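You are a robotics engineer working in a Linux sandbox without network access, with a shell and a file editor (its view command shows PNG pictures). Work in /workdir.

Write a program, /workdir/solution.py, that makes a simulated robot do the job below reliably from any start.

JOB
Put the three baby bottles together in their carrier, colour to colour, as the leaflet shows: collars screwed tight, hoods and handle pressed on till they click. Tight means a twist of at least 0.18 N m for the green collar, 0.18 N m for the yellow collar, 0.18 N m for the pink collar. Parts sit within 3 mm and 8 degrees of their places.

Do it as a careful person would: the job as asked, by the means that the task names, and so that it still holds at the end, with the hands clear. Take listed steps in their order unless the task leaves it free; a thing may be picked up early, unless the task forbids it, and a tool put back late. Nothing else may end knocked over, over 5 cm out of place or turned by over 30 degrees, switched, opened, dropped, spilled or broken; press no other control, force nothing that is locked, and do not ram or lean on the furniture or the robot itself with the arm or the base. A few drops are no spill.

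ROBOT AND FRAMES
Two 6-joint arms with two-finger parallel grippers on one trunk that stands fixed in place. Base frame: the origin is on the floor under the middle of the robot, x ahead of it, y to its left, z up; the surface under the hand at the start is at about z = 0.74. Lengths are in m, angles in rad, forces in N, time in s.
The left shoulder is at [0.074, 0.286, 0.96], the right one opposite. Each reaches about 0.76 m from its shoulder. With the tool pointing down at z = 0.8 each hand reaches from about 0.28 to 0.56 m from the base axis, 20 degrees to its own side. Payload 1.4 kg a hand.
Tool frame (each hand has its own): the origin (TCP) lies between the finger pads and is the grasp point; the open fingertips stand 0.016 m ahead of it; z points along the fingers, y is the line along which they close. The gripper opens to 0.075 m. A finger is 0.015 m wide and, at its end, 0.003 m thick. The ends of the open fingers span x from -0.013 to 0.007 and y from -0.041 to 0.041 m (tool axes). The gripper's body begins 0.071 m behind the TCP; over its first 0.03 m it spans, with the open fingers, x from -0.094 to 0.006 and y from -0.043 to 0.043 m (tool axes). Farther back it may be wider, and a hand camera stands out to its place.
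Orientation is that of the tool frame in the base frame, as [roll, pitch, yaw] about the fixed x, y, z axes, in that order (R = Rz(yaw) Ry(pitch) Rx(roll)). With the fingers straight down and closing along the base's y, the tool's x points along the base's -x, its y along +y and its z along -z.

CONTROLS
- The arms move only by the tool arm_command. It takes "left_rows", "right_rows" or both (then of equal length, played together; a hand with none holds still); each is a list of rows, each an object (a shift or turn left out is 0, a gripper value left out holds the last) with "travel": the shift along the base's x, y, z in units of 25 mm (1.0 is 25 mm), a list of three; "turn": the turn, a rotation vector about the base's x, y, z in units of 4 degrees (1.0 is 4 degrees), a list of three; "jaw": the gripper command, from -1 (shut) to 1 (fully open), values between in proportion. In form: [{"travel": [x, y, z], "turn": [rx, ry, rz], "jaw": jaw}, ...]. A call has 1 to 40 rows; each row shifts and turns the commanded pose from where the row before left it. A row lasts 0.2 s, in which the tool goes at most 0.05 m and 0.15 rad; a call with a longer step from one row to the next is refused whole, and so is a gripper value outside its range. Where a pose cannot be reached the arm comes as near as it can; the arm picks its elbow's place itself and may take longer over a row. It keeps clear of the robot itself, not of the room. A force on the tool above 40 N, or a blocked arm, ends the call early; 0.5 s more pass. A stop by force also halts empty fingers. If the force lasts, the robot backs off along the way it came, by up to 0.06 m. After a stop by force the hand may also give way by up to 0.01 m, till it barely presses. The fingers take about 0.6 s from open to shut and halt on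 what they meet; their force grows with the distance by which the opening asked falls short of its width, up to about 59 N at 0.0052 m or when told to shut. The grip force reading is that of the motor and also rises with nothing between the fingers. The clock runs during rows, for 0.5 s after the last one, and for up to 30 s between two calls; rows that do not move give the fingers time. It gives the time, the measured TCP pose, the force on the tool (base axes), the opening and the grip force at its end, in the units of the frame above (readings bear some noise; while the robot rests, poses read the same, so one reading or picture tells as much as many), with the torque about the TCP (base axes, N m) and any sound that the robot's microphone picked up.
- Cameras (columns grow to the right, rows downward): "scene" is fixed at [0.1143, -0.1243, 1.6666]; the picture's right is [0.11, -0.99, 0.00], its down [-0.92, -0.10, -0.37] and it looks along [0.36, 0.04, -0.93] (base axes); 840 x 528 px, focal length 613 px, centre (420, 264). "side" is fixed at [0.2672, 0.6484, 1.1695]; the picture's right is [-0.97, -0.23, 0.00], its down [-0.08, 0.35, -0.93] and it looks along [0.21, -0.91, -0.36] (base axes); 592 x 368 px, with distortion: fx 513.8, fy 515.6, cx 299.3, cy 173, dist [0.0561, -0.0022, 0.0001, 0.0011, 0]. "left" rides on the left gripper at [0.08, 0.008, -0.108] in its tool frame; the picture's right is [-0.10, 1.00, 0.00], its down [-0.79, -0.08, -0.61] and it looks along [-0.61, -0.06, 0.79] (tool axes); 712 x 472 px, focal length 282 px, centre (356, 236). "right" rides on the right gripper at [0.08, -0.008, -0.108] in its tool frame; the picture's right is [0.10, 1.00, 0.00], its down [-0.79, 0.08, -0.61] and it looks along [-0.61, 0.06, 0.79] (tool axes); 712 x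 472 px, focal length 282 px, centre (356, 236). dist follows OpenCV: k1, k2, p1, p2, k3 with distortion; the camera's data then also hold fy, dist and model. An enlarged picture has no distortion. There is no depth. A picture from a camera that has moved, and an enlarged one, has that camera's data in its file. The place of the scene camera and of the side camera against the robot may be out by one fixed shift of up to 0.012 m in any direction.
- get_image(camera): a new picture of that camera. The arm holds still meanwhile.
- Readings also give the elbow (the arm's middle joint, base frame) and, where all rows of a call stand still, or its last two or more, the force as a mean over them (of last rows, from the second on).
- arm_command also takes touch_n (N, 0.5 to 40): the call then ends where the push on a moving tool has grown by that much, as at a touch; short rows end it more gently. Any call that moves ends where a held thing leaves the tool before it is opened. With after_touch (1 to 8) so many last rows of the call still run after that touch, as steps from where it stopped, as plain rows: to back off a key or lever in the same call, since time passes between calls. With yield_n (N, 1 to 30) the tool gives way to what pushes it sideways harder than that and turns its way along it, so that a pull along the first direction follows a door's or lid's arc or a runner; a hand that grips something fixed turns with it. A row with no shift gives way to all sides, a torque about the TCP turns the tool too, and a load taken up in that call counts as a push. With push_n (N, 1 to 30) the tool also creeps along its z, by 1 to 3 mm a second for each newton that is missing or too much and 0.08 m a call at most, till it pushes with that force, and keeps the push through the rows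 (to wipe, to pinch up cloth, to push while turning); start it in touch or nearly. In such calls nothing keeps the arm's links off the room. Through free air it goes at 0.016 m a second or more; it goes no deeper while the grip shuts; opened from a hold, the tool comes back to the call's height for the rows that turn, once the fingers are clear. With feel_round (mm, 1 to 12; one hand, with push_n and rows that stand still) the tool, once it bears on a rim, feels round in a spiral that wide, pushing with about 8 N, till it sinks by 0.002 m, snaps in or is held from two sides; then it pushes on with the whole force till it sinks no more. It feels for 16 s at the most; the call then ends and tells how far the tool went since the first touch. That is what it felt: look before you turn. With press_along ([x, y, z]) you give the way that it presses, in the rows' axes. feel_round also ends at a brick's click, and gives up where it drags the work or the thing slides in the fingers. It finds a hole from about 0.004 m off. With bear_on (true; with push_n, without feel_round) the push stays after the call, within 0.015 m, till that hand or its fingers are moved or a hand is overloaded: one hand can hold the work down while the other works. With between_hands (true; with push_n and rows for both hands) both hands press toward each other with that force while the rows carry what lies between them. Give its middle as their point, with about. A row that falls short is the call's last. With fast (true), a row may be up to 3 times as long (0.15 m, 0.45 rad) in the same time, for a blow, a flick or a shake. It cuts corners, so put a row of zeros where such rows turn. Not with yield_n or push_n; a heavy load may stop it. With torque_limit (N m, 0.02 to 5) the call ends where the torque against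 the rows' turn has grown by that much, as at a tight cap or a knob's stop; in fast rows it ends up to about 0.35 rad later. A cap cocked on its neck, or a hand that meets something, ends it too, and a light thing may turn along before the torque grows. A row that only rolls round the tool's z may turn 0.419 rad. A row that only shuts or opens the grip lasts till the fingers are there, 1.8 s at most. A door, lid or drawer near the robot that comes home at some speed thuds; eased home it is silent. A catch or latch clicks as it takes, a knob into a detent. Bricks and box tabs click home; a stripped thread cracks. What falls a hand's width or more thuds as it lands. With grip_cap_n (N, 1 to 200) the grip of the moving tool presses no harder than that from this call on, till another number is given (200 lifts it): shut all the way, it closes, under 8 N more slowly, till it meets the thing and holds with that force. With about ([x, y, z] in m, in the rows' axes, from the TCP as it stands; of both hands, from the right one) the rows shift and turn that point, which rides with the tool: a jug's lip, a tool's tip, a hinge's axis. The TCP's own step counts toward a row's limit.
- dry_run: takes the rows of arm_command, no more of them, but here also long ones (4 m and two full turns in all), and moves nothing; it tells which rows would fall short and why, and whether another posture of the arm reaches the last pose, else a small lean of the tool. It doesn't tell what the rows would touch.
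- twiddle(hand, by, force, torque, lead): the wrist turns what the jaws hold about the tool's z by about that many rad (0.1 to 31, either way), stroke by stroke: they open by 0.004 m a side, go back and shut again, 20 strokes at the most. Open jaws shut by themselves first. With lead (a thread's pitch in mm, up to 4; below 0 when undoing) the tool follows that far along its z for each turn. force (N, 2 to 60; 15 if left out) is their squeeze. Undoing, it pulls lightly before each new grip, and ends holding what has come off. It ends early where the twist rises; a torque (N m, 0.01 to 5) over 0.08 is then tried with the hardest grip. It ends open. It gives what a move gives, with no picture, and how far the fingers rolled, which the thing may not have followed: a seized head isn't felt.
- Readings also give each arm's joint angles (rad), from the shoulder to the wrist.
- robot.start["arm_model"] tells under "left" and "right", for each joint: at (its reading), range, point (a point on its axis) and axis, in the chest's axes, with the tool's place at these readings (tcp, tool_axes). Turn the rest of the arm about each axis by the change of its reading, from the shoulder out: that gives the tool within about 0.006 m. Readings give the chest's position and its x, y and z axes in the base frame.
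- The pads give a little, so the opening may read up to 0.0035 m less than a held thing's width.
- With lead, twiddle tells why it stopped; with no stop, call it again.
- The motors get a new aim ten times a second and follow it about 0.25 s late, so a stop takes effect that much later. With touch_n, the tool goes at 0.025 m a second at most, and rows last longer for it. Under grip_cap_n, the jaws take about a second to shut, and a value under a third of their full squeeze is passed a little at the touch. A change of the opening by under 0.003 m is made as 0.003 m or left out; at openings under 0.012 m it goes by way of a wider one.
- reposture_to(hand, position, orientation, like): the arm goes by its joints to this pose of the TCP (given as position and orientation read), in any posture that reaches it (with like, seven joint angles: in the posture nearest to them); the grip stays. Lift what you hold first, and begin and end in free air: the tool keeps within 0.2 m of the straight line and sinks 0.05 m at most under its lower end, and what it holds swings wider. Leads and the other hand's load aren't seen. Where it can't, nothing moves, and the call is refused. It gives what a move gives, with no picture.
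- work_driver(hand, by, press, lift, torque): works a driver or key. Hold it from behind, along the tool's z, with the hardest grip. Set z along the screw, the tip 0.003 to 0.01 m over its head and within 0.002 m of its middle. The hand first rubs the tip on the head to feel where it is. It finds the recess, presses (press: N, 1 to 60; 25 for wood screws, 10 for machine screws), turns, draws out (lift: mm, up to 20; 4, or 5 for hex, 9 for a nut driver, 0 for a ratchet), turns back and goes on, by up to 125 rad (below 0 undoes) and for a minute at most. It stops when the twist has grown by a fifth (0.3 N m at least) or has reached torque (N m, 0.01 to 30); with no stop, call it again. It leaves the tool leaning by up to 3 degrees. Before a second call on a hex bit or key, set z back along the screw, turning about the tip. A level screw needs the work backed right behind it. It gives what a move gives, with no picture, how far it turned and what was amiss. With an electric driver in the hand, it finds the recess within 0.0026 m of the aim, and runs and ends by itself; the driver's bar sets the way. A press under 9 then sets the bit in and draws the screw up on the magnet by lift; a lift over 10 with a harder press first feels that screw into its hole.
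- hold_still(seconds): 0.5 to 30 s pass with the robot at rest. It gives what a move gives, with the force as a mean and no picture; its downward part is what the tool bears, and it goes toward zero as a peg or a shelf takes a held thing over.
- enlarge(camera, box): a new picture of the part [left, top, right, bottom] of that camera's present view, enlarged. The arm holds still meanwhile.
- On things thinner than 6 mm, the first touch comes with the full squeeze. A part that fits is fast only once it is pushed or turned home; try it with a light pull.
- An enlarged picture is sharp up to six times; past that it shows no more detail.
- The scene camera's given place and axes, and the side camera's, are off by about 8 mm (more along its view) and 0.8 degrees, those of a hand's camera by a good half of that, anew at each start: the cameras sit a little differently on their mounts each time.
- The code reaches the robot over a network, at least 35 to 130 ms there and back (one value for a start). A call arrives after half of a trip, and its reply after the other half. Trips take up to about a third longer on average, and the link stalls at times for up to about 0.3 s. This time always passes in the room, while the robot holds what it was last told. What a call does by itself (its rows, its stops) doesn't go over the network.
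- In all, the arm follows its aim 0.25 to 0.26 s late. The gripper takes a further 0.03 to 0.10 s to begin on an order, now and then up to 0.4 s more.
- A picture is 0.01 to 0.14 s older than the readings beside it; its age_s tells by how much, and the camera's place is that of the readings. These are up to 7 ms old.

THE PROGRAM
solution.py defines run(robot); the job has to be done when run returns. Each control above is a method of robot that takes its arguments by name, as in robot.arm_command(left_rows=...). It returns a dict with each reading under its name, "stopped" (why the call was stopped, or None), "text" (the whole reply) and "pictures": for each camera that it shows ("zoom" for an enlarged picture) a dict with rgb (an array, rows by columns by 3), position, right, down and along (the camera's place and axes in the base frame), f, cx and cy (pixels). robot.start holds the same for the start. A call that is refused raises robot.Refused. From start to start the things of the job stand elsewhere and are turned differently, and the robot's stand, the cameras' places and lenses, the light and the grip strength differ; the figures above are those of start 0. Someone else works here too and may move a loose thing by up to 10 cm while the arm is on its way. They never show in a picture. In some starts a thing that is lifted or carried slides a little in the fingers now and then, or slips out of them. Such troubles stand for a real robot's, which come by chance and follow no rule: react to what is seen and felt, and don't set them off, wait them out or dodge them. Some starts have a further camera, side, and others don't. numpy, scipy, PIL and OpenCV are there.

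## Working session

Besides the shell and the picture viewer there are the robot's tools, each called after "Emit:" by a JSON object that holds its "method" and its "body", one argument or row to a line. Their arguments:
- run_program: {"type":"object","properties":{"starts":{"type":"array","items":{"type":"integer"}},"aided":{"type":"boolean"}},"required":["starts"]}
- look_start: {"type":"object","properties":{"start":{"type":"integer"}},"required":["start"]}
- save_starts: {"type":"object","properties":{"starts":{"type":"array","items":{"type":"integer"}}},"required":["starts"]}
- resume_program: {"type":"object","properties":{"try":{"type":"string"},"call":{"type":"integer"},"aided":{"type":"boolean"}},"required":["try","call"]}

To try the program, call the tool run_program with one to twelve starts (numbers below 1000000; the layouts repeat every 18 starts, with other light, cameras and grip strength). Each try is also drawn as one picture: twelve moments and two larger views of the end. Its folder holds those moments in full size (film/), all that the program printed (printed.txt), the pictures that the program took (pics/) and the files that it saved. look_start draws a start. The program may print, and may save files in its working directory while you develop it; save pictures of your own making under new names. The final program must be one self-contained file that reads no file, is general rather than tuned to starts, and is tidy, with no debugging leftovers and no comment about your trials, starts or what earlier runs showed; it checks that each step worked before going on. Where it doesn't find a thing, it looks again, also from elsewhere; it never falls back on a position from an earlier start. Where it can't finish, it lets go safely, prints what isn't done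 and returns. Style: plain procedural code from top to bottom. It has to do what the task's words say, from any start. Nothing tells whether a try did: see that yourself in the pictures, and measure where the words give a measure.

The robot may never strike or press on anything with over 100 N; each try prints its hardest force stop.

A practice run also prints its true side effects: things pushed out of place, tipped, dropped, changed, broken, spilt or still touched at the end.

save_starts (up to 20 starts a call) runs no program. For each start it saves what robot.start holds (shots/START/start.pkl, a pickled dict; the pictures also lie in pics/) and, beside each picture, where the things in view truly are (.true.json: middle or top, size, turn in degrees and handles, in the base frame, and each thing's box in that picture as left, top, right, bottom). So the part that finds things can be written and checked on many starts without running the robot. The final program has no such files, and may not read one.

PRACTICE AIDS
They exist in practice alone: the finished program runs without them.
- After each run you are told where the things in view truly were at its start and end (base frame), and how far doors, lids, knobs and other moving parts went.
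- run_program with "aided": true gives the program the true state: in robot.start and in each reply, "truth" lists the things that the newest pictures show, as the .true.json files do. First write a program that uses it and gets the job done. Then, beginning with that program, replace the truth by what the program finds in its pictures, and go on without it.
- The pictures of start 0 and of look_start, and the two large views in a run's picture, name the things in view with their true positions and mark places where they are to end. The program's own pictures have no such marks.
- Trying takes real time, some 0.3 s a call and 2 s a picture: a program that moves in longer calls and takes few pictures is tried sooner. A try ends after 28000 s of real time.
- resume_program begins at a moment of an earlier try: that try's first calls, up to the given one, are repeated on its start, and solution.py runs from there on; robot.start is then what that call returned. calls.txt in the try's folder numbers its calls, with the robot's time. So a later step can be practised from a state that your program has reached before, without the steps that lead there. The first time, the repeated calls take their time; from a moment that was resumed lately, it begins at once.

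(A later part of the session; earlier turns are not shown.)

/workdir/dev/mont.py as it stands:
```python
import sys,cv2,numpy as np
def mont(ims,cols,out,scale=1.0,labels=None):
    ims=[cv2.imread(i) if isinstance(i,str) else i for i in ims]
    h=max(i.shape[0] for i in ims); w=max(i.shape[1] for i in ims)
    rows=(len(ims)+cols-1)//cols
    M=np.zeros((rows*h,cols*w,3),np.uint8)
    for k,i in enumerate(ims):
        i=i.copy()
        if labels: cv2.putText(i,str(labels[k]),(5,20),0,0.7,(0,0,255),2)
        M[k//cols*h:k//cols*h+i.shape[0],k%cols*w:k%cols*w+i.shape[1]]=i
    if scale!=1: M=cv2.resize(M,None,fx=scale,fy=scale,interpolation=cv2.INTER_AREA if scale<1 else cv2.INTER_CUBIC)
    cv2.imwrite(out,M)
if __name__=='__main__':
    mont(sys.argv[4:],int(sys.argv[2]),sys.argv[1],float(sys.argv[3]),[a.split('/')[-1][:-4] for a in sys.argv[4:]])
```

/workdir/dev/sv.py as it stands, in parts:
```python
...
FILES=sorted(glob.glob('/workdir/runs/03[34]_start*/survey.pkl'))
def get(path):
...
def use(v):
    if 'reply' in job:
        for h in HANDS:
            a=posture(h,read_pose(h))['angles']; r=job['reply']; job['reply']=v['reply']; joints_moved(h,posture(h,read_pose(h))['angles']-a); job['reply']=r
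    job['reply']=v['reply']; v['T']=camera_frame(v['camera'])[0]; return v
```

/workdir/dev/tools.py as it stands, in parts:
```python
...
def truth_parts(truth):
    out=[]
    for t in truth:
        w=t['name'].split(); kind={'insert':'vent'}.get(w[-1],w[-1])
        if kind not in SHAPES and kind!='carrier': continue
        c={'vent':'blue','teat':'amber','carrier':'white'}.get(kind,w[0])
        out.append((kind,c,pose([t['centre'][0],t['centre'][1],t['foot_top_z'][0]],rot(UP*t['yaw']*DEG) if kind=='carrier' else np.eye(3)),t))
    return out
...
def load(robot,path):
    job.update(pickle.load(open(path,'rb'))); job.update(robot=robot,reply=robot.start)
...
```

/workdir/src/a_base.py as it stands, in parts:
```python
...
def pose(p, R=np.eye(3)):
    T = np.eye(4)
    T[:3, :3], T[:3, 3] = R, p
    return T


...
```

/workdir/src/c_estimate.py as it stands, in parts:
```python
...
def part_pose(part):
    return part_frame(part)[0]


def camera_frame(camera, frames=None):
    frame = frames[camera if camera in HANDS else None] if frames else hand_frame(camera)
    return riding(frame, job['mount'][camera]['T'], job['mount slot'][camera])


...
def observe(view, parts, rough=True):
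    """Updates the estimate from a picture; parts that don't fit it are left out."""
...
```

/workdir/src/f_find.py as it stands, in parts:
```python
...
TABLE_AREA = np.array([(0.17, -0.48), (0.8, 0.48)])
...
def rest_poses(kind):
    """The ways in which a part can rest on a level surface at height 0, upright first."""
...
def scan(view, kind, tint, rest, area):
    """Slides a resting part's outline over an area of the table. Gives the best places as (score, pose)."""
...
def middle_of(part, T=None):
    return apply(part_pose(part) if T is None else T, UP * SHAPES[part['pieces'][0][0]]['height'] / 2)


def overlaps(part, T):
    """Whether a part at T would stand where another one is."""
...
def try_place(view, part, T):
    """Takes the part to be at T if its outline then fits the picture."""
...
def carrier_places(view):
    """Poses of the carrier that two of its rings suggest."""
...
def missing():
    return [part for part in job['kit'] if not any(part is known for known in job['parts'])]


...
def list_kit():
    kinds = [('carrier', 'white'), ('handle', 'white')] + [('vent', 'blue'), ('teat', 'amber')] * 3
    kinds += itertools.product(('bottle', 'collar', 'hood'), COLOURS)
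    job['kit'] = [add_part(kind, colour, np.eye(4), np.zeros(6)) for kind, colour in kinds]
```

```bash
cd /workdir; cat src/e_room.py src/f_find.py; cat dev/t_find.py dev/sv.py
```

```text
from d_motion import *
# ---------------------------------------------------------------- room for the hands


def block(xs, ys, zs):
    return np.array([(x, y, z) for x in xs for y in ys for z in zs]) * MM


def solid(corners, spacing):
    """A convex body as its faces' planes and as points spread over its skin."""
    hull = ConvexHull(corners)
    points = []
    for a, b, c in corners[hull.simplices]:
        count = int(2 * max(np.linalg.norm([a - b, b - c, c - a], axis=1)) / spacing) + 1
        points += [a + (b - a) * i / count + (c - a) * j / count for i in range(count + 1) for j in range(count + 1 - i)]
    points = np.r_[corners, points]
    kept = np.unique(np.floor(points / spacing), axis=0, return_index=True)[1]
    return {'planes': np.unique(hull.equations.round(6), axis=0), 'points': points[np.union1d(kept, np.arange(len(corners)))]}


FINGER = [solid(np.array([(x, y, z) for z, back, thick in FINGER_SLICES[i:i + 2] for x in (back, 6.5 * MM) for y in (0, thick)]), spacing * MM)
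          for i, spacing in enumerate((4, 6, 11, 14))]
BODY = [solid(block((-94, 7), (-46, 46), (-66, -101)), 16 * MM),      # palm
        solid(block((-76, -12), (-32, 32), (-101, -140)), 22 * MM),   # motor
        solid(block((-96, 8), (-48, 48), (-140, -215)), 26 * MM),     # wrist
        solid(block((-12, 72), (-12, 12), (-116, -132)), 14 * MM),    # camera's stalk
        solid(block((70, 106), (-23, 23), (-101, -137)), 12 * MM)]    # camera


def hand_solids(width):
    fingers = []
    for sign in (-1, 1):
        for piece in FINGER:
            planes = piece['planes'] * [1, sign, 1, 1]
            planes[:, 3] -= piece['planes'][:, 1] * width / 2
            fingers.append({'planes': planes, 'points': (piece['points'] + [0, width / 2, 0]) * [1, sign, 1]})
    return fingers + BODY


def hand_points(width):
    return np.concatenate([piece['points'] for piece in hand_solids(width)])


def gap_to_hand(points, T, width):
    """A lower bound of each point's distance from a hand at T."""
    local = (points - T[:3, 3]) @ T[:3, :3]
    return np.min([(local @ piece['planes'][:, :3].T + piece['planes'][:, 3]).max(-1) for piece in hand_solids(width)], axis=0)


def hands_gap(A, width_a, B, width_b):
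    return min(gap_to_hand(apply(A, hand_points(width_a)), B, width_b).min(), gap_to_hand(apply(B, hand_points(width_b)), A, width_a).min())
from e_room import *
# ---------------------------------------------------------------- finding parts in a picture

TABLE_AREA = np.array([(0.17, -0.48), (0.8, 0.48)])


def turn_onto(a, b):
    """The shortest turn that takes the direction a to b."""
    axis = np.cross(a, b) + [1e-9, 0, 0]
    return rot(unit(axis) * np.arctan2(np.linalg.norm(axis), a @ b))


def rest_poses(kind):
    """The ways in which a part can rest on a level surface at height 0, upright first."""
    shape = SHAPES[kind]
    section = np.r_[shape['points'], shape['points'] * [-1, 1]]
    poses = []
    for nr, nz, offset in sorted(np.unique(ConvexHull(section).equations.round(5), axis=0).tolist(), key=lambda face: face[1]):
        contact = section[abs(section @ [nr, nz] + offset) < 0.3 * MM] @ [-nz, nr] - nr * 0.45 * shape['height']
        if nr >= 0 and contact.min() < 1.5 * MM and contact.max() > -1.5 * MM and np.ptp(contact) > 6 * MM:
            count = 1 if nr < 0.01 else 16 + int(shape['height'] / 0.005)
            poses += [pose(-offset * UP, rot(UP * 2 * np.pi * i / count) @ turn_onto(UP, np.array([nr, 0, -nz]))) for i in range(count)]
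    return poses


def scan(view, kind, tint, rest, area):
    """Slides a resting part's outline over an area of the table. Gives the best places as (score, pose)."""
    shape, axis, eye = SHAPES[kind], rest[:3, 2], view['T'][:3, 3]
    xs, ys = (np.arange(low, high, 2.5 * MM) for low, high in area.T)
    middles = np.stack(np.meshgrid(xs, ys, [TABLE + rest[2, 3] + axis[2] * shape['height'] / 2]), -1).reshape(-1, 3)
    pixels, depth = project(view, middles)
    if ('near', tint) not in view:
        view['near', tint] = cv2.resize(colour_map(view, tint), None, fx=0.25, fy=0.25, interpolation=cv2.INTER_AREA)
    keep = in_picture(view, pixels, depth)
    middles, pixels, depth = middles[keep], pixels[keep], depth[keep]
    cells = np.unique(np.floor(middles / 0.07), axis=0, return_inverse=True)[1].ravel()
    found = []
    for cell in np.unique(cells):
        feet = middles[cells == cell] - axis * shape['height'] / 2
        scale = view['f'] / depth[cells == cell].mean()
        around = pixels[cells == cell, None] + scale * shape['radius'] * np.array([(0, 0), (0.8, 0), (-0.8, 0), (0, 0.8), (0, -0.8)])
        feet = feet[sample(view['near', tint], around / 4).mean(1) > 0.12]
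        if not len(feet):
            continue
        centre = feet.mean(0)
        edge = outline(shape, centre, axis, eye, (shape['radius'] + shape['height'] / 3) / 8)
        normals = edge_normals(view, edge)[1] * max(1.5, 2 * MM * scale)
        spots = project(view, edge['points'] + (feet - centre)[:, None])[0]
        inside, outside = (sample(colour_map(view, tint), spots + sign * normals) for sign in (-1, 1))
        contrast = np.linalg.norm(sample(view['rgb'], spots - normals) - sample(view['rgb'], spots + normals), axis=2)
        border = np.where(edge['bore'], 1, 1 - (0.2 if tint == 'white' else 0.7) * outside)
        score = (inside * border * ramp(contrast, 0.02, 0.1)).mean(1)
        found.append((score.max(), pose(feet[score.argmax()], rest[:3, :3])))
    return sorted((each for each in found if each[0] > 0.3), key=lambda each: -each[0])


def middle_of(part, T=None):
    return apply(part_pose(part) if T is None else T, UP * SHAPES[part['pieces'][0][0]]['height'] / 2)


def overlaps(part, T):
    """Whether a part at T would stand where another one is."""
    middle = middle_of(part, T)
    for other, shape, _, foot, axis in solids(all_frames()):
        along = np.clip((middle - foot) @ axis, 0, shape['height'])
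        if other is not part and np.linalg.norm(middle - foot - along * axis) < 0.6 * shape['radius'] + 0.6 * SHAPES[part['pieces'][0][0]]['radius']:
            return True
    return False


def tint_share(view, part):
    """How much of the part's expected area has its tint."""
    T, shares = part_pose(part), []
    frames = all_frames()
    for tint, edge in visible_edges(view, part, frames, solids(frames)):
        pixels, normals = edge_normals(view, moved(edge, T))
        shares += list(sample(colour_map(view, tint), (pixels - 2 * normals)[:, None])[:, 0])
    return np.mean(shares) if shares else 0.0


def try_place(view, part, T):
    """Takes the part to be at T if its outline then fits the picture."""
    x, P = job['x'].copy(), job['P'].copy()
    put_at(part, T, np.zeros(6))
    level = adjoint(pose(np.zeros(3), T[:3, :3].T))
    job['P'][part['slot'], part['slot']] = level @ np.diag(np.square([0.04, 0.04, 0.0003, 0.003, 0.003, 0.2])) @ level.T
    job['parts'].append(part)
    observe(view, [part], rough=False)
    part['share'] = tint_share(view, part)  # DEV
    if part['fit'] > (0.6 if part['colour'] == 'white' else 0.7) and part['seen'] >= 20 and tint_share(view, part) > 0.5:
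        return True
    job['parts'].pop()
    job.update(x=x, P=P)
    return False


def carrier_places(view):
    """Poses of the carrier that two of its rings suggest."""
    rings = {tint: scan(view, 'ring', tint, pose(UP * PLATE), TABLE_AREA)[:3] for tint in COLOURS}
    found = []
    for first, second in (('green', 'pink'), ('green', 'yellow'), ('yellow', 'pink')):
        for (score_a, A), (score_b, B) in itertools.product(rings[first], rings[second]):
            span = B[:3, 3] - A[:3, 3]
            if abs(np.linalg.norm(span) / np.linalg.norm(RING_AT[second] - RING_AT[first]) - 1) < 0.1:
                R = rot(UP * np.arctan2(span[1], span[0]))
                found.append(((score_a + score_b) / 2, pose((A + B)[:3, 3] / 2 - R @ (RING_AT[first] + RING_AT[second]) / 2, R)))
    return found


def missing():
    return [part for part in job['kit'] if not any(part is known for known in job['parts'])]


def find_missing(view, fallen=False):
    """Seeks every part whose place isn't known; with fallen, in any way that it can lie."""
    view['T'] = camera_frame(view['camera'])[0]
    offers = []
    for part in {part['name']: part for part in missing()}.values():
        if part['kind'] == 'carrier':
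            places = carrier_places(view)
        else:
            rests = rest_poses(part['kind'])[:None if fallen else 1]
            places = [place for rest in rests for place in scan(view, *part['pieces'][0][:2], rest, part.get('area', TABLE_AREA))]
        offers += [(score, part['name'], T) for score, T in sorted(places, key=lambda place: -place[0])[:10]]
    for score, name, T in sorted(offers, key=lambda offer: -offer[0]):
        part = next((part for part in missing() if part['name'] == name), None)
        if part and (part['kind'] == 'carrier' or not overlaps(part, T)):
            ok = try_place(view, part, T)
            job.setdefault('tried', []).append((name, score, T[:3, 3], ok, part['fit'], part['share']))  # DEV


def list_kit():
    kinds = [('carrier', 'white'), ('handle', 'white')] + [('vent', 'blue'), ('teat', 'amber')] * 3
    kinds += itertools.product(('bottle', 'collar', 'hood'), COLOURS)
    job['kit'] = [add_part(kind, colour, np.eye(4), np.zeros(6)) for kind, colour in kinds]
from sv import *
import time
for k in SHAPES: print(k,sorted({(round(np.degrees(np.arccos(T[2,2]))),round(T[2,3]*1e3,1)) for T in rest_poses(k)}),end='; ')
print()
names=sys.argv[1].split(',')
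for f in FILES:
    V,truth=get(f); job['reply']=V['scene']['reply']; list_kit(); TP=truth_parts(truth); t0=time.time(); out=f.split('/')[-2][4:]
    for name in names:
        v=use(V[name]); job['tried']=[]
        if job['parts']: observe(v,job['parts'])
        find_missing(v)
        good=[];bad=[]
        for n,s,p,ok,fit,sh in job['tried']:
            d=min([np.linalg.norm((T[:3,3]-p)[:2]) for k,c,T,t in TP if f'{c} {k}'==n]+[9])
            if 'handle' in n: out+=f' [H {s:.2f} {p[:2]} {fit:.2f} {sh:.2f} {ok}]'
            elif d<.04 and ok: good.append((s,fit,sh))
            elif d<.04: out+=f' (rej {n} {s:.2f} {fit:.2f} {sh:.2f})'
            else: out+=f" ({'FALSE' if ok else 'no'} {n} {s:.2f} {fit:.2f} {sh:.2f})"
        out+=f" |{name} {len(job['parts'])} min {np.min(good,0) if good else ''}"
    err=[min(np.linalg.norm((T[:3,3]-part_pose(p)[:3,3])[:2]) for k,c,T,t in TP if f'{c} {k}'==p['name']) for p in job['parts'] if p['kind']!='handle']
    print(out,'err %.1f'%(max(err+[0])*1e3),[p['name'] for p in missing()],'%.1fs'%(time.time()-t0))
from tools import *
import glob
FILES=sorted(glob.glob('/workdir/runs/03[34]_start*/survey.pkl'))
def get(path):
    D,truth,J=pickle.load(open(path,'rb')); job.clear(); job.update(J); V={}
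    for name,(cam,box,p,reply) in D.items():
        V[name]={'camera':cam,'rgb':cv2.imdecode(p['rgb'],1).astype(np.float32)/255,'f':p['f'],'centre':np.array([p['cx'],p['cy']])-.5,'reply':reply}
    V['mosaic']=dict(V['tile00'],rgb=np.concatenate([np.concatenate([V[f'tile{i}{j}']['rgb'] for j in range(2)],1) for i in range(2)]))
    for cam,name in(('scene','scene'),('left','left0'),('right','right0')): job['mount'][cam]['white']=white_of(V[name]['rgb']*255)
    for v in V.values(): v['rgb']=v['rgb']/job['mount'][v['camera']]['white']
    seen={}
    for t in truth: seen[(t['name'],round(t['centre'][0],2),round(t['centre'][1],2))]=t
    return V,list(seen.values())
def use(v):
    if 'reply' in job:
        for h in HANDS:
            a=posture(h,read_pose(h))['angles']; r=job['reply']; job['reply']=v['reply']; joints_moved(h,posture(h,read_pose(h))['angles']-a); job['reply']=r
    job['reply']=v['reply']; v['T']=camera_frame(v['camera'])[0]; return v
```

```bash
cd /workdir; cat dev/tools.py; cat solution.py; cat m.sh
```

```text
import sys,pickle,time; sys.path.insert(0,'/workdir/src'); sys.path.insert(0,'/workdir/dev')
from f_find import *
np.set_printoptions(precision=2,suppress=True,linewidth=200)
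def truth_parts(truth):
    out=[]
    for t in truth:
        w=t['name'].split(); kind={'insert':'vent'}.get(w[-1],w[-1])
        if kind not in SHAPES and kind!='carrier': continue
        c={'vent':'blue','teat':'amber','carrier':'white'}.get(kind,w[0])
        out.append((kind,c,pose([t['centre'][0],t['centre'][1],t['foot_top_z'][0]],rot(UP*t['yaw']*DEG) if kind=='carrier' else np.eye(3)),t))
    return out
def from_truth(truth,s=0.001):
    for kind,c,T,t in truth_parts(truth):
        job['parts'].append(add_part(kind,c,T,[s,s,.0002,.001,.001,.01 if kind=='carrier' else 0]))
def draw(view,name,parts=None,scale=1):
    im=np.ascontiguousarray(np.clip(view['rgb'][:,:,::-1]*255,0,255).astype(np.uint8))
    if scale!=1: im=cv2.resize(im,None,fx=scale,fy=scale,interpolation=cv2.INTER_CUBIC)
    fr=all_frames(); view['T']=camera_frame(view['camera'],fr)[0]; pcs=solids(fr)
    for p in parts or job['parts']:
        T=part_frame(p,fr)[0]; u=None
        for c,e in visible_edges(view,p,fr,pcs):
            U=project(view,apply(T,e['points']))[0]
            for u in U: cv2.circle(im,tuple(int(t) for t in((u+.5)*scale-.5)*8),7,(0,0,255) if p['fit']>.5 else (255,255,0),-1,cv2.LINE_AA,3)
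        if u is not None: cv2.putText(im,f"{p['fit']:.2f}",tuple(int(t) for t in U.mean(0)*scale),0,.45,(255,255,255),1,cv2.LINE_AA)
    job['n']=job.get('n',0)+1
    cv2.putText(im,f"{job['n']} {name}",(4,14),0,.5,(255,0,255),1,cv2.LINE_AA)
    cv2.imwrite(f"v{job['n']:03d}.jpg",im,[1,88])
    if view['f']>400 and view['camera']!='scene': keep(view,f"{job['n']:03d}")
def save(name):
    pickle.dump({k:v for k,v in job.items() if k not in('robot','reply')},open(name+'.pkl','wb'))
def load(robot,path):
    job.update(pickle.load(open(path,'rb'))); job.update(robot=robot,reply=robot.start)
def find(kind,colour=None,near=None):
    c=[p for p in job['parts'] if p['kind']==kind and colour in(None,p['colour'])]
    if near is not None: c.sort(key=lambda p:np.linalg.norm(part_pose(p)[:2,3]-near[:2]))
    return c[0]
def truth_now(kind,near,cam='scene'):
    tr=[t for t in truth_parts(job['robot'].get_image(camera=cam)['truth']) if t[0]==kind]
    t=min(tr,key=lambda t:np.linalg.norm(t[2][:3,3]-near))[3]
    return {k:t[k] for k in('name','centre','yaw','tilt','foot_top_z')}
def status(h):
    r=job['reply']; return f"t{r['t']:.1f} F{np.round(r[h+'_ft_force'],1)} M{np.round(r[h+'_moment'],2)} w{r[h+'_width']} g{r[h+'_gripper_force']} {r['stopped'] or ''} {r.get('sound','')}"
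def calibrate(hand):
    f=add_part('fingers','black',np.eye(4),np.zeros(6),hand)
    v=take_picture(hand,tool_pose(hand)[:3,3],2); observe(v,[f]); draw(v,'fingers',[f]); print(hand,'eye',job['x'][job['mount slot'][hand]]*1e3,f['fit'])
def at(h,p,tilt,dyaw=0): p=np.array(p); return pose(p,leaning(heading(h,p)+dyaw*DEG,tilt*DEG))
TIP={'bottle':62,'vent':6,'teat':5,'collar':2.5,'hood':3,'handle':110}
def grasp_pose(kind,foot,yaw,tilt):
    R=leaning(yaw,tilt)
    return pose(foot+UP*TIP[kind]*MM-2.5*MM*np.array([np.cos(yaw),np.sin(yaw),0])-R@[.0065,0,.0165],R)
def transit(h,goal,z=1.0,**k):
    A=tool_pose(h); move(h,[raised(A,z-A[2,3]),raised(goal,z-goal[2,3]),goal],**k)
def rep(p): T=part_pose(p); return f"{p['name']} {np.round(T[:3,3]*1e3,1)} tilt {np.round(T[:2,2]/DEG,1)} fit {p['fit']:.2f}/{p['seen']}"
def xpick(h,p,tilt=35,dyaw=0,force=20):
    foot=part_pose(p)[:3,3]; yaw=heading(h,foot)+dyaw*DEG; k=p['kind']
    g=lambda: grasp_pose(k,part_pose(p)[:3,3],yaw,tilt*DEG)
    up=SHAPES[k]['height']-TIP[k]*MM+.015
    transit(h,raised(g(),up),jaw=jaw_for(2*SHAPES[k]['radius']+.018)); draw(look(h),'hover')
    settle(h,raised(g(),up),.002,2); move(h,[raised(g(),.006)],.01); draw(look(h,foot+UP*.02,1.6),'near'); settle(h,g(),.0015,3)
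    print('grasp miss',(g()-tool_pose(h))[:3,3]*1e3,status(h))
    set_jaws(h,0,grip_cap_n=force); print('shut',status(h))
    loosen(p,[.0015,.0015,.0003,.02,.02,0]); pass_to(p,h)
    move(h,[raised(tool_pose(h),.025)],.01); loosen(p,[.0005,.0005,.0005,.02,.02,0])
    draw(look(h,part_pose(p)[:3,3]+UP*SHAPES[k]['height']/2,1.6 if k=='bottle' else 2.5),'held'); print('held',rep(p),'in tool',(inverse(tool_pose(h))@part_pose(p))[:3,3]*1e3,status(h))
def hold_pose(h,p,foot,yaw):
    """tool pose that stands the held part upright at foot"""
    L=inverse(tool_pose(h))@part_pose(p); a=L[:3,2]
    R=leaning(yaw,np.arctan2(-a[0],-a[2])); b=R@a; R=rot(np.cross(b,UP))@R
    return pose(foot-R@L[:3,3],R)
def xalign(h,p,seat,gap,dyaw=0,zoom=2.2,go=True,tol=.0007):
    yaw=heading(h,seat())+dyaw*DEG
    g=lambda d: hold_pose(h,p,seat()+UP*d,yaw)
    if go:
        transit(h,g(gap+.012)); loosen(p,[.0005,.0005,.0005,.01,.01,0]); draw(look(h,seat()+UP*(gap+.01),1.4),'over')
    for i in range(7):
        move(h,[g(gap)],.01); v=look(h,seat()+UP*(gap+.005),zoom); m=(part_pose(p)[:3,3]-seat()-UP*gap)*1e3; print('  off',m,part_pose(p)[:2,2]/DEG)
        if np.linalg.norm(m[:2])<tol*1e3 and abs(m[2])<2: break
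    draw(v,'aligned'); return g
def xrelease(h,p,w=None):
    pass_to(p,None); set_jaws(h,w or opening(h)+.012); loosen(p,[.001,.001,.003,.03,.03,0])
    T=tool_pose(h); move(h,[raised(T,.02)],.01); draw(look(h,part_pose(p)[:3,3],2.2),'released'); print('released',rep(p),truth_now(p['kind'],part_pose(p)[:3,3],h))
def keep(view,name):
    job.setdefault('kept',[]); d={k:v for k,v in job.items() if k not in('robot','kept','log')}; d['reply']={k:v for k,v in job['reply'].items() if k not in('pictures','truth')}
    v={k:view[k] for k in('camera','f','centre','T')}; v['rgb']=np.clip(view['rgb']*255,0,255).round().astype(np.uint8)
    pickle.dump((v,d),open(f"k_{name}.pkl",'wb'))
def unkeep(path):
    v,d=pickle.load(open(path,'rb')); job.clear(); job.update(d); v['rgb']=v['rgb'].astype(np.float32)/255; return v

def torques(h):
    r=job['reply']; T=read_pose(h); a=posture(h,T); J=np.c_[np.cross(a['axes'],T[:3,3]-a['points']),a['axes']]
    return J@np.r_[r[h+'_ft_force'],r[h+'_moment']]
def merge(base,p,z):
    base['pieces'].append((p['kind'],p['colour'],UP*z)); job['parts']=[q for q in job['parts'] if q is not p]

def xinsert(h,p,base,seat,engage,dyaw=0,force=3,zoom=2.5,done=.0015,go=True):
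    g=xalign(h,p,seat,engage+.003,dyaw,zoom,go=go,tol=.001)
    for i in range(6):
        d=(part_pose(p)[:3,3]-seat())[2]
        move(h,[g(max(d-.005,0))],.004,push=pressing(seat(),force)); loosen(p,[.0003,.0003,.0005,.02,.02,0]); loosen(base,[.0003,.0003,.0002,.01,.01,0])
        job['P'][job['arm slot'][h],job['arm slot'][h]]+=np.diag(np.r_[np.zeros(12),np.full(6,.002),np.zeros(6)]**2)
        v=look(h,seat()+UP*.012,zoom); m=part_pose(p)[:3,3]-seat(); print('  in',m*1e3,rep(p),rep(base),status(h)); draw(v,'in')
        if m[2]<done: break
    return g
def xrelease(h,p,w=None,up=.02):
    move(h,[tool_pose(h)]); pass_to(p,None); set_jaws(h,w or opening(h)+.012); loosen(p,[.001,.001,.003,.03,.03,0])
    T=tool_pose(h); move(h,[raised(T,up)],.01); draw(look(h,part_pose(p)[:3,3],2.2),'released'); print('released',rep(p),truth_now(p['kind'],part_pose(p)[:3,3],h))

def shaken(h,s=.002):
    job['P'][job['arm slot'][h],job['arm slot'][h]]+=np.diag(np.r_[np.zeros(12),np.full(6,s),np.zeros(6)]**2)
def stand(p,z):
    T,J=part_frame(p); A=adjoint(pose(-T[:3,3]))@J
    measure(A[2:5],np.r_[z-T[2,3],np.cross(T[:3,2],UP)[:2]],[.0002,.002,.002])
def xins(h,p,base,seat,engage,depths,dyaw=0,zoom=2.5,go=True):
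    g=xalign(h,p,seat,engage+.003,dyaw,zoom,go=go,tol=.0008)
    for d in depths:
        move(h,[g(d)],.005); loosen(p,[.0003,.0003,.0005,.01,.01,0]); loosen(base,[.0005,.0005,0,.005*(base['kind']!='carrier'),.005*(base['kind']!='carrier'),.005*(base['kind']=='carrier')])
        v=look(h,seat()+UP*.012,zoom); m=part_pose(p)[:3,3]-seat(); print('  in',m*1e3,rep(p),rep(base),status(h)); draw(v,'in')
    return g

def helper(o,top,dist=.17,up=.09,tilt=25):
    yaw=heading(o,top); move(o,[pose(top-dist*np.array([np.cos(yaw),np.sin(yaw),0])+UP*up,leaning(yaw,tilt*DEG))],jaw=1)
def both(h,mid,zoom=2.5,name=None):
    v=look(h,mid,zoom); w=look(OTHER[h],mid,zoom*1.6)
    if name: draw(v,name); draw(w,name)
def xdrop(h,p,base,seat,engage,dyaw=0,zoom=2.5,go=True,tol=.0006):
    yaw=heading(h,seat())+dyaw*DEG
    g=lambda d: hold_pose(h,p,seat()+UP*d,yaw)
    if go:
        transit(h,g(engage+.014)); loosen(p,[.0005,.0005,.0005,.01,.01,0]); both(h,seat()+UP*(engage+.01),1.5,'over')
    for i in range(10):
        creep(h,g(engage+.0018)); both(h,seat()+UP*(engage+.004),zoom); m=(part_pose(p)[:3,3]-seat()-UP*engage)*1e3; print('  off',m,part_pose(p)[:2,2]/DEG,'%.2f %.2f'%(p['fit'],base['fit']))
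        if np.linalg.norm(m[:2])<tol*1e3 and m[2]<3: break
    both(h,seat()+UP*(engage+.004),zoom,'aligned')
    pass_to(p,None); set_jaws(h,opening(h)+.012); put_at(p,pose(seat()+UP*.002),[.0015,.0015,.003,.05,.05,0])
    both(h,seat()+UP*(engage+.004),zoom,'dropped'); print('dropped',(part_pose(p)[:3,3]-seat())*1e3,rep(p),truth_now(p['kind'],part_pose(p)[:3,3],h))
    return g
def park(o): move(o,[raised(tool_pose(o),.04),at(o,[.3,.42*SIDE[o],1.02],25)])
def truths(cam,names):
    tr=job['robot'].get_image(camera=cam)['truth']
    return ' | '.join(f"{t['name'].split()[-1]} {np.round(np.array(t['centre'][:2])*1e3).astype(int)} z{t['foot_top_z'][0]} y{t['yaw']} t{t['tilt']}" for n in names for t in tr if t['name']==n)
def about(p,a): return pose(p)@pose(np.zeros(3),rot(UP*a))@pose(-p)
def dry(h,Gs):
    rows=[];A=job['aim'][h]
    for G in Gs: rows.append({'travel':((G[:3,3]-A[:3,3])/.025).tolist(),'turn':(rotvec(G[:3,:3]@A[:3,:3].T)/(4*DEG)).tolist()}); A=G
    return job['robot'].dry_run(**{h+'_rows':rows})
def gp(foot,tip,yaw,tilt,depth=-2.5):
    R=leaning(yaw*DEG,tilt*DEG)
    return pose(foot+UP*tip*MM+depth*MM*np.array([np.cos(yaw*DEG),np.sin(yaw*DEG),0])-R@[.0065,0,.0165],R)

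def jpath(h,A,B,step=.09):
    a=posture(h,A); d=posture(h,B)['angles']-a['angles']; n=int(abs(d).max()/step)+1
    return [turned_by(a,d*s,A) for s in np.arange(1,n+1)/n]
import sys; sys.path.insert(0,'/workdir/dev')
from tools import *
def pk(h,hd,r,z,t): 
    hd=hd*DEG*SIDE[h]; return pose(arm_base(h)*[1,1,0]+[r*np.cos(hd),r*np.sin(hd),z],leaning(hd,t*DEG))
def run(robot):
    start_job(robot); D={}; truth={}
    def note(r):
        for t in r.get('truth',[]): truth[(t['name'],tuple(t['centre']))]=t
    def snap(name,cam,box=None):
        r=robot.enlarge(camera=cam,box=box) if box else robot.get_image(camera=cam); note(r)
        p=dict(r['pictures']['zoom' if box else cam]); p['rgb']=cv2.imencode('.png',p['rgb'])[1]
        D[name]=(cam,box,p,{k:v for k,v in job['reply'].items() if k not in('pictures','truth')})
    note(robot.start)
    for h in HANDS:
        T=tool_pose(h); a=heading(h,T[:3,3]); r=np.linalg.norm((T[:3,3]-arm_base(h))[:2])
        A=pk(h,a/DEG*SIDE[h],min(r,.4),1.02,10)
        print(move(h,[A]+jpath(h,A,pk(h,42,.25,1.02,10)),.04))
    snap('scene','scene'); W,H=job['mount']['scene']['size'].tolist()
    for i in range(2):
        for j in range(2): snap(f'tile{i}{j}','scene',[j*W/2,i*H/2,(j+1)*W/2,(i+1)*H/2])
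    for h in HANDS:
        for k,P in enumerate((pk(h,-12,.3,1.0,12),pk(h,-45,.36,1.0,12))):
            print(move(h,jpath(h,tool_pose(h),P),.04),end=' '); snap(f'{h}{k}',h)
        w,hh=job['mount'][h]['size'].tolist(); snap(f'{h}z',h,[w/4,hh/4,3*w/4,3*hh/4])
        move(h,jpath(h,tool_pose(h),pk(h,42,.25,1.02,10)),.04)
    pickle.dump((D,list(truth.values()),{k:v for k,v in job.items() if k not in('robot','reply')}),open('survey.pkl','wb'))
#!/bin/bash
# m.sh run cols scale n1 n2 ... : montage of debug pictures
r=$1; c=$2; s=$3; shift 3; f=""
for n in "$@"; do f="$f $(ls runs/$r/v$(printf %03d $n).jpg)"; done
python3 -c "
import sys; sys.path.insert(0,'dev')
from mont import mont
mont(sys.argv[1:],$c,'view/a.png',$s)" $f
```

View /workdir/start0/pics/000_scene.png

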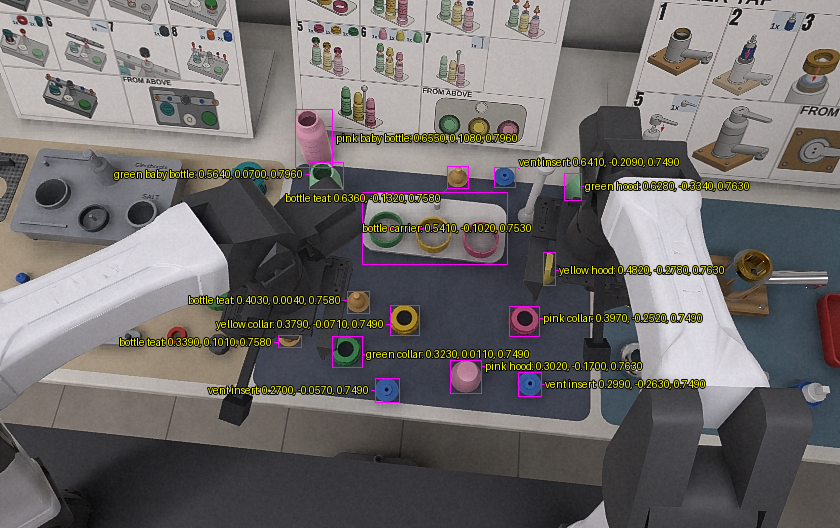

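```bash
cd /workdir; cat dev/lay.py; cat dev/bundle.py | head -20; ls shots | head -50; ls runs | tail -30; cat dev/kin.py | head -60
```

```text
from tools import *
import json,glob
def layout(n):
    seen={}
    for f in glob.glob(f'/workdir/shots/{n}/pics/*.true.json'):
        d=json.load(open(f)); d=d if isinstance(d,list) else d.get('things',d.get('truth'))
        for t in d: seen[(t['name'],tuple(t.get('centre',t.get('middle'))))]=t
    return list(seen.values())
if __name__=='__main__':
    for n in range(18):
        L=layout(n); P=truth_parts(L); car=[p for p in P if p[0]=='carrier'][0][2]
        R=np.array([apply(car,r) for r in RING_AT.values()])
        print(n,len(L),np.round(car[:2,3],2),round(np.degrees(np.arctan2(car[1,0],car[0,0]))),'L',np.linalg.norm((R-arm_base('left'))[:,:2],axis=1),'R',np.linalg.norm((R-arm_base('right'))[:,:2],axis=1),[np.round(t['centre'][:2],2) for t in L if 'handle' in t['name']])
from tools import *
import glob,b_shapes,c_estimate
from mont import mont
def gather(paths,kind,maxres=.00022):
    obs=[]
    for path in paths:
        v=unkeep(path); fr=all_frames(); v['T']=camera_frame(v['camera'],fr)[0]
        for p in job['parts']:
            if p['kind']=='carrier': p['pieces']=add_part('carrier','white',np.eye(4),[])['pieces']
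        fr=all_frames()
        for p in job['parts']:
            T=part_frame(p,fr)[0]
            for pc in p['pieces']:
                if pc[0]!=kind: continue
                foot=apply(T,pc[2]); d=np.linalg.norm(foot+T[:3,2]*SHAPES[kind]['height']/2-v['T'][:3,3])
                if d/v['f']>maxres or d<.08: continue
                e=visible_edges(v,dict(p,pieces=[pc]),fr,solids(fr))
                if e and len(e[0][1]['points'])>40: obs.append({'v':v,'job':dict(job),'p':p,'pc':pc,'s':np.zeros(6),'path':path,'T':T@pose(pc[2])})
    return obs
def refine(paths,kind,show=True,fix=()):
0
1
10
11
12
13
14
15
16
17
2
3
4
5
6
7
8
9
017_start14
018_start14
019_start14
020_start14
021_start14
022_start14
023_start14
024_start14
025_start14
026_start14
027_start0
028_start0
029_start14
030_start14
031_start14
032_start14
033_start18
033_start19
033_start20
033_start21
033_start22
033_start23
034_start24
034_start25
034_start27
034_start28
034_start30
034_start31
034_start33
034_start34
import numpy as np, pickle
from scipy.spatial.transform import Rotation as Rot
def rot(v):
    v=np.asarray(v,float); a=np.linalg.norm(v)
    if a<1e-12: return np.eye(3)
    k=v/a; K=np.array([[0,-k[2],k[1]],[k[2],0,-k[0]],[-k[1],k[0],0]])
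    return np.eye(3)+np.sin(a)*K+(1-np.cos(a))*K@K
IDX=[0,1,3,4,5,6]
class Arm:
    def __init__(s,start,h):
        m=start['arm_model'][h]; c=np.array(start['chest position'])
        s.at=np.array(m['at'])[IDX]; s.rng=np.array(m['range'])[IDX]
        s.pt=np.array(m['point'])[IDX]+c; s.ax=np.array(m['axis'])[IDX]; s.ax/=np.linalg.norm(s.ax,axis=1)[:,None]
        s.tcp=np.array(m['tcp'])+c; s.R=np.array(m['tool_axes']).T
    def fk(s,q):
        R=np.eye(3); t=np.zeros(3); P=[];A=[]
        for i in range(6):
            P.append(R@s.pt[i]+t); A.append(R@s.ax[i])
            Ri=rot(s.ax[i]*(q[i]-s.at[i])); t=t+R@(s.pt[i]-Ri@s.pt[i]); R=R@Ri
        return R@s.tcp+t,R@s.R,np.array(P),np.array(A)
    def ik(s,p,R,q=None,it=60,marg=0.03):
        q=np.array(s.at if q is None else q)
        for _ in range(it):
            p0,R0,P,A=s.fk(q)
            e=np.r_[p-p0,0.2*Rot.from_matrix(R@R0.T).as_rotvec()]
            if np.linalg.norm(e)<2e-4: return q,True
            J=np.r_[np.cross(A,p0-P).T,0.2*A.T]
            d=np.linalg.solve(J.T@J+1e-4*np.eye(6),J.T@e)
            d*=min(1,0.4/np.abs(d).max())
            q=np.clip(q+d,s.rng[:,0]+marg,s.rng[:,1]-marg)
        return q,False
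def tool(yaw,tilt):
    return rot([0,0,yaw])@rot([0,-tilt,0])@np.diag([-1.,1,-1])
if __name__=='__main__':
    st=pickle.load(open('shots/0/start.pkl','rb'))
    a=Arm(st,'right')
    for q in ([0,0,1.57,0,1.57,0],[0,0,0.035,0,1.57,0],[0,1.57,0.035,0,1.57,0],[0,1.57,.24,0,1.57,0]):
        p,R,P,A=a.fk(np.array(q)); print(q,p.round(4),R.round(2).tolist(),P.round(4).tolist())
    b=Arm(st,'left')
    for q in ([0,0,1.57,0,1.57,0],[.3,0,1.57,0,1.8,0.3]):
      for c in (a,b):
        p,R,P,A=c.fk(np.array(q)); print(q,p.round(4),R.round(2).tolist(),A.round(2).tolist())
    for z in (0.755,0.8,0.86,0.92,0.96):
      print('z',z)
      for tilt in (0,10,20,30,40,50,60,75,90):
        row=[]
        for yaw in (0,20,40,60,90,110):
            ok=[];q=np.array([0,.6,1.2,1,1.57,0])
            for r in np.arange(0.2,0.85,0.01):
                q1,o=a.ik(np.array([0.06+r,-0.3,z]),tool(np.radians(yaw),np.radians(tilt)),q,25)
                if o: ok.append(r);q=q1
                elif ok: break
            row.append(f'{min(ok):.2f}-{max(ok):.2f}' if ok else '    -    ')
        print('  tilt',tilt,row)
```

```bash
cd /workdir; python3 - <<'E'
import re
s=open('src/f_find.py').read()
old=s[s.index("def find_missing"):s.index("def list_kit")]
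new='''def carried_over(T, middle, before, after):
    """Where a resting part lies that the camera saw at T, now that the camera's own place is known better."""
    eye, ray = after[:3, 3], after[:3, :3] @ before[:3, :3].T @ (middle - before[:3, 3])
    return pose(eye + ray * (middle[2] - eye[2]) / ray[2] - middle) @ T


def find_missing(view, fallen=False):
    """Seeks every part whose place isn't known; with fallen, in any way that it can lie."""
    view['T'] = before = camera_frame(view['camera'])[0]
    offers = []
    for part in {part['name']: part for part in missing()}.values():
        if part['kind'] == 'carrier':
            places = carrier_places(view)
        else:
            rests = rest_poses(part['kind'])[:None if fallen else 1]
            places = [place for rest in rests for place in scan(view, *part['pieces'][0][:2], rest, part.get('area', TABLE_AREA))]
        offers += [(score, part['name'], T) for score, T in sorted(places, key=lambda place: -place[0])[:10] if score > 0.55]
    for score, name, T in sorted(offers, key=lambda offer: -offer[0]):
        part = next((part for part in missing() if part['name'] == name), None)
        if part:
            T = carried_over(T, middle_of(part, T), before, camera_frame(view['camera'])[0])
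            if part['kind'] == 'carrier' or not overlaps(part, T):
                ok = try_place(view, part, T)
                job.setdefault('tried', []).append((name, score, T[:3, 3], ok, part['fit'], part['share']))  # DEV


'''
open('src/f_find.py','w').write(s.replace(old,new))
E
cat > dev/t_find.py <<'E'
from sv import *
import time
names=sys.argv[1].split(',')
for f in FILES:
    V,truth=get(f); job['reply']=V['scene']['reply']; list_kit(); TP=truth_parts(truth); t0=time.time(); out=f.split('/')[-2][9:]
    for name in names:
        v=use(V[name]); job['tried']=[]
        if job['parts']: observe(v,job['parts'])
        find_missing(v); rej=[]
        for n,s,p,ok,fit,sh in job['tried']:
            d=min([np.linalg.norm((T[:3,3]-p)[:2]) for k,c,T,t in TP if f'{c} {k}'==n]+[9])
            if 'handle' in n: out+=f' [H {s:.2f} {fit:.2f} {ok}]'
            elif d<.04 and not ok: rej.append(f'{n.split()[1]} {fit:.2f}')
            elif d>=.04 and ok: out+=f" (FALSE {n} {s:.2f} {fit:.2f} {sh:.2f})"
        out+=f" |{len(job['parts'])} {rej[:4] if rej else ''}"
    err=[min(np.linalg.norm((T[:3,3]-part_pose(p)[:3,3])[:2]) for k,c,T,t in TP+[(p['kind'],p['colour'],np.eye(4),0)] if f'{c} {k}'==p['name']) for p in job['parts'] if p['kind']!='handle']
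    print(out,'err %.1f'%(max(err+[0])*1e3),[p['name'] for p in missing()],'%.1fs'%(time.time()-t0))
E
cd dev; python3 t_find.py mosaic,left0,right0,left1,right1 | cut -c1-260
```

```text
18 [H 0.93 0.96 True] |17  |17  |17  |17  |17  err 5.9 [] 9.4s
19 [H 0.86 0.76 True] |17  |17  |17  |17  |17  err 7.2 [] 6.6s
20 [H 0.94 1.00 True] |17  |17  |17  |17  |17  err 7.8 [] 6.2s
21 [H 0.81 0.77 True] |17  |17  |17  |17  |17  err 11.6 [] 6.5s
22 [H 0.89 1.00 True] |17  |17  |17  |17  |17  err 14.1 [] 6.1s
23 [H 0.92 1.00 True] |17  |17  |17  |17  |17  err 12.7 [] 8.5s
24 [H 0.94 0.93 True] |17  |17  |17  |17  |17  err 9.9 [] 7.0s
25 [H 0.95 1.00 True] |17  |17  |17  |17  |17  err 4.6 [] 8.7s
27 [H 0.79 0.81 True] |17  |17  |17  |17  |17  err 10.7 [] 6.9s
28 [H 0.93 0.98 True] |17 ['carrier 0.60'] |17  |17  |17  |17  err 10.8 [] 7.7s
30 [H 0.86 0.87 True] |17  |17  |17  |17  |17  err 10.5 [] 8.9s
31 [H 0.75 0.66 True] |17  |17  |17  |17  |17  err 3.4 [] 8.3s
33 [H 0.71 0.88 True] |17  |17  |17  |17  |17  err 7.0 [] 6.8s
34 [H 0.60 0.27 False] [H 0.57 0.28 False] |3 ['bottle 0.65', 'bottle 0.66'] [H 0.81 0.93 True] |15  |15  (FALSE amber teat 0.68 0.79 0.88) |16  |17  err 492.3 [] 8.7s
```

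```bash
cd /workdir; python3 - <<'E'
import pickle,numpy as np
np.set_printoptions(precision=2,suppress=True,linewidth=200)
for n in range(18):
    s=pickle.load(open(f'shots/{n}/start.pkl','rb')); p=s['pictures']['scene']
    print(n,np.array(p['position']),np.array(p['along']),round(p['f']),p['rgb'].shape[:2],list(s['pictures']),np.array(s['left_position']),np.array(s['right_position']), s['pictures']['left']['rgb'].shape[:2], round(s['pictures']['left']['f']))
E
cd dev; python3 - <<'E'
from sv import *
V,truth=get(FILES[-1]); cv2.imwrite('../view/a.png',np.clip(V['scene']['rgb'][:,:,::-1]*255,0,255).astype(np.uint8))
E
```

```text
0 [ 0.11 -0.12  1.67] [ 0.36  0.04 -0.93] 613 (528, 840) ['scene', 'right', 'left', 'side'] [0.27 0.04 0.96] [ 0.36 -0.28  0.96] (472, 712) 282
1 [0.28 0.15 1.79] [ 0.16 -0.27 -0.95] 638 (528, 840) ['scene', 'right', 'left', 'side'] [0.3  0.4  0.95] [ 0.28 -0.19  1.02] (472, 712) 282
2 [0.12 0.02 1.82] [ 0.29 -0.15 -0.95] 617 (528, 840) ['scene', 'right', 'left', 'side'] [0.32 0.53 0.96] [ 0.26 -0.46  0.99] (472, 712) 282
3 [ 0.38 -0.02  1.78] [ 0.16  0.03 -0.99] 546 (528, 840) ['scene', 'right', 'left', 'side'] [0.36 0.17 0.96] [ 0.27 -0.06  0.96] (472, 712) 282
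4 [-0.02  0.05  2.04] [ 0.29 -0.08 -0.95] 725 (528, 840) ['scene', 'right', 'left', 'side'] [0.38 0.2  0.96] [ 0.3  -0.14  1.01] (472, 712) 282
5 [ 0.16 -0.05  1.84] [ 0.19  0.19 -0.96] 625 (528, 840) ['scene', 'right', 'left', 'side'] [0.34 0.2  0.96] [ 0.29 -0.41  0.95] (472, 712) 282
6 [0.29 0.04 1.75] [ 0.17 -0.1  -0.98] 580 (528, 840) ['scene', 'right', 'left', 'side'] [0.27 0.06 0.96] [ 0.3  -0.26  1.01] (472, 712) 282
7 [-0.08  0.13  1.99] [ 0.4  -0.16 -0.9 ] 725 (528, 840) ['scene', 'right', 'left', 'side'] [0.26 0.09 1.  ] [ 0.37 -0.22  0.96] (472, 712) 282
8 [ 0.3  -0.4   1.73] [ 0.07  0.4  -0.91] 684 (528, 840) ['scene', 'right', 'left', 'side'] [0.34 0.2  0.96] [ 0.28 -0.43  0.99] (472, 712) 282
9 [ 0.25 -0.18  1.81] [ 0.22  0.18 -0.96] 674 (528, 840) ['scene', 'right', 'left', 'side'] [0.31 0.12 0.96] [ 0.32 -0.53  0.96] (472, 712) 282
10 [ 0.72 -0.16  1.67] [-0.28  0.2  -0.94] 521 (528, 840) ['scene', 'right', 'left', 'side'] [0.34 0.2  0.96] [ 0.31 -0.12  0.96] (472, 712) 282
11 [ 0.37 -0.03  2.06] [ 0.04  0.09 -1.  ] 725 (528, 840) ['scene', 'right', 'left', 'side'] [0.33 0.22 0.96] [ 0.27 -0.05  0.96] (472, 712) 282
12 [ 0.16 -0.24  2.04] [ 0.2   0.3  -0.93] 725 (528, 840) ['scene', 'right', 'left', 'side'] [0.35 0.26 0.96] [ 0.27 -0.03  0.96] (472, 712) 282
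13 [ 0.16 -0.19  1.76] [ 0.24  0.19 -0.95] 548 (528, 840) ['scene', 'right', 'left', 'side'] [0.3  0.15 1.01] [ 0.29 -0.43  1.01] (472, 712) 282
14 [0.17 0.03 1.7 ] [ 0.2   0.   -0.98] 556 (528, 840) ['scene', 'right', 'left', 'side'] [0.31 0.25 0.95] [ 0.27 -0.04  0.96] (472, 712) 282
15 [0.73 0.04 2.1 ] [-0.23 -0.1  -0.97] 725 (528, 840) ['scene', 'right', 'left', 'side'] [0.32 0.11 0.96] [ 0.29 -0.18  1.01] (472, 712) 282
16 [ 0.04 -0.14  1.7 ] [ 0.32  0.12 -0.94] 531 (528, 840) ['scene', 'right', 'left', 'side'] [0.31 0.11 0.96] [ 0.34 -0.2   0.98] (472, 712) 282
17 [ 0.33 -0.22  1.74] [ 0.15  0.19 -0.97] 664 (528, 840) ['scene', 'right', 'left', 'side'] [0.31 0.11 0.96] [ 0.32 -0.53  0.96] (472, 712) 282
```

View /workdir/view/a.png

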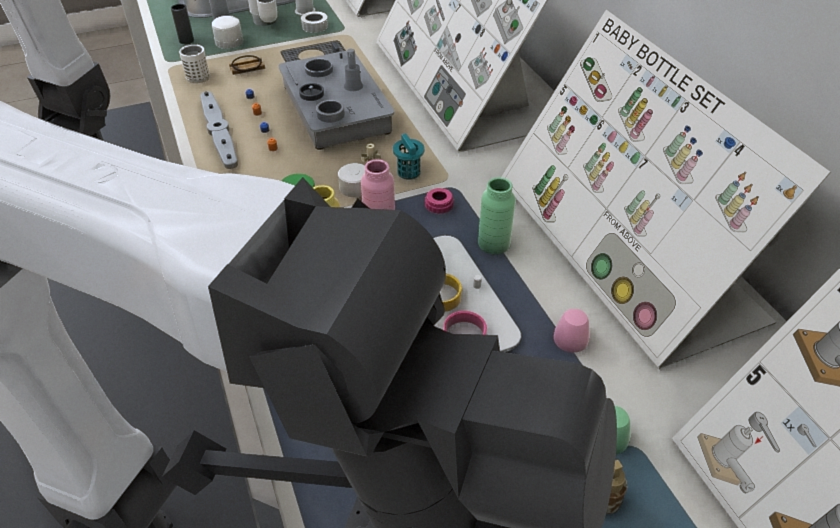

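```bash
cd /workdir/dev; python3 - <<'E'
from sv import *
for f in FILES:
    D,truth,J=pickle.load(open(f,'rb')); p=D['scene'][2]
    print(f.split('/')[-2],np.array(p['position']),np.array(p['along']),round(p['f']),J['mount']['scene']['size'],J['mount']['left']['T'][:3,3]*1e3,round(J['mount']['left']['f']),J['mount']['left']['size'],[k for k in p if k not in('rgb','position','along','right','down','f','cx','cy')])
E
```

```text
033_start18 [0.2  0.09 1.67] [ 0.29 -0.16 -0.94] 602 [840 528] [  79.24    7.81 -106.86] 282 [712 472] ['age_s']
033_start19 [0.3  0.04 1.8 ] [ 0.17 -0.17 -0.97] 612 [840 528] [  79.04    7.34 -106.97] 282 [712 472] ['age_s']
033_start20 [0.24 0.05 1.83] [ 0.14 -0.1  -0.99] 464 [840 528] [  80.73    7.64 -106.54] 282 [712 472] ['age_s']
033_start21 [ 0.32 -0.1   1.82] [ 0.13  0.17 -0.98] 649 [840 528] [  79.14    7.92 -106.86] 282 [712 472] ['age_s']
033_start22 [0.12 0.04 1.72] [ 0.2  -0.1  -0.97] 499 [840 528] [  79.42    8.33 -107.22] 282 [712 472] ['age_s']
033_start23 [ 0.1  -0.26  1.8 ] [ 0.19  0.36 -0.91] 650 [840 528] [  79.5     7.58 -107.1 ] 282 [712 472] ['age_s']
034_start24 [0.3  0.09 1.74] [ 0.18 -0.19 -0.97] 660 [840 528] [  80.02    7.52 -107.03] 282 [712 472] ['age_s']
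034_start25 [ 0.16 -0.07  1.72] [ 0.2  -0.   -0.98] 544 [840 528] [  79.72    7.25 -107.07] 282 [712 472] ['age_s']
034_start27 [ 0.27 -0.22  1.73] [ 0.17  0.26 -0.95] 666 [840 528] [  79.89    8.1  -107.05] 282 [712 472] ['age_s']
034_start28 [ 0.28 -0.38  1.68] [ 0.19  0.43 -0.88] 702 [840 528] [  79.52    8.69 -106.75] 282 [712 472] ['age_s']
034_start30 [0.14 0.   2.08] [ 0.24  0.07 -0.97] 725 [840 528] [  79.35    7.6  -106.84] 282 [712 472] ['age_s']
034_start31 [ 0.52 -0.24  1.71] [-0.05  0.29 -0.96] 538 [840 528] [  79.12    7.8  -107.03] 282 [712 472] ['age_s']
034_start33 [ 0.75 -0.06  1.73] [-0.36 -0.05 -0.93] 544 [840 528] [  79.91    7.51 -107.08] 282 [712 472] ['age_s']
034_start34 [ 0.17 -0.66  1.48] [ 0.26  0.66 -0.71] 725 [840 528] [  80.43    7.81 -107.02] 282 [712 472] ['age_s']
```

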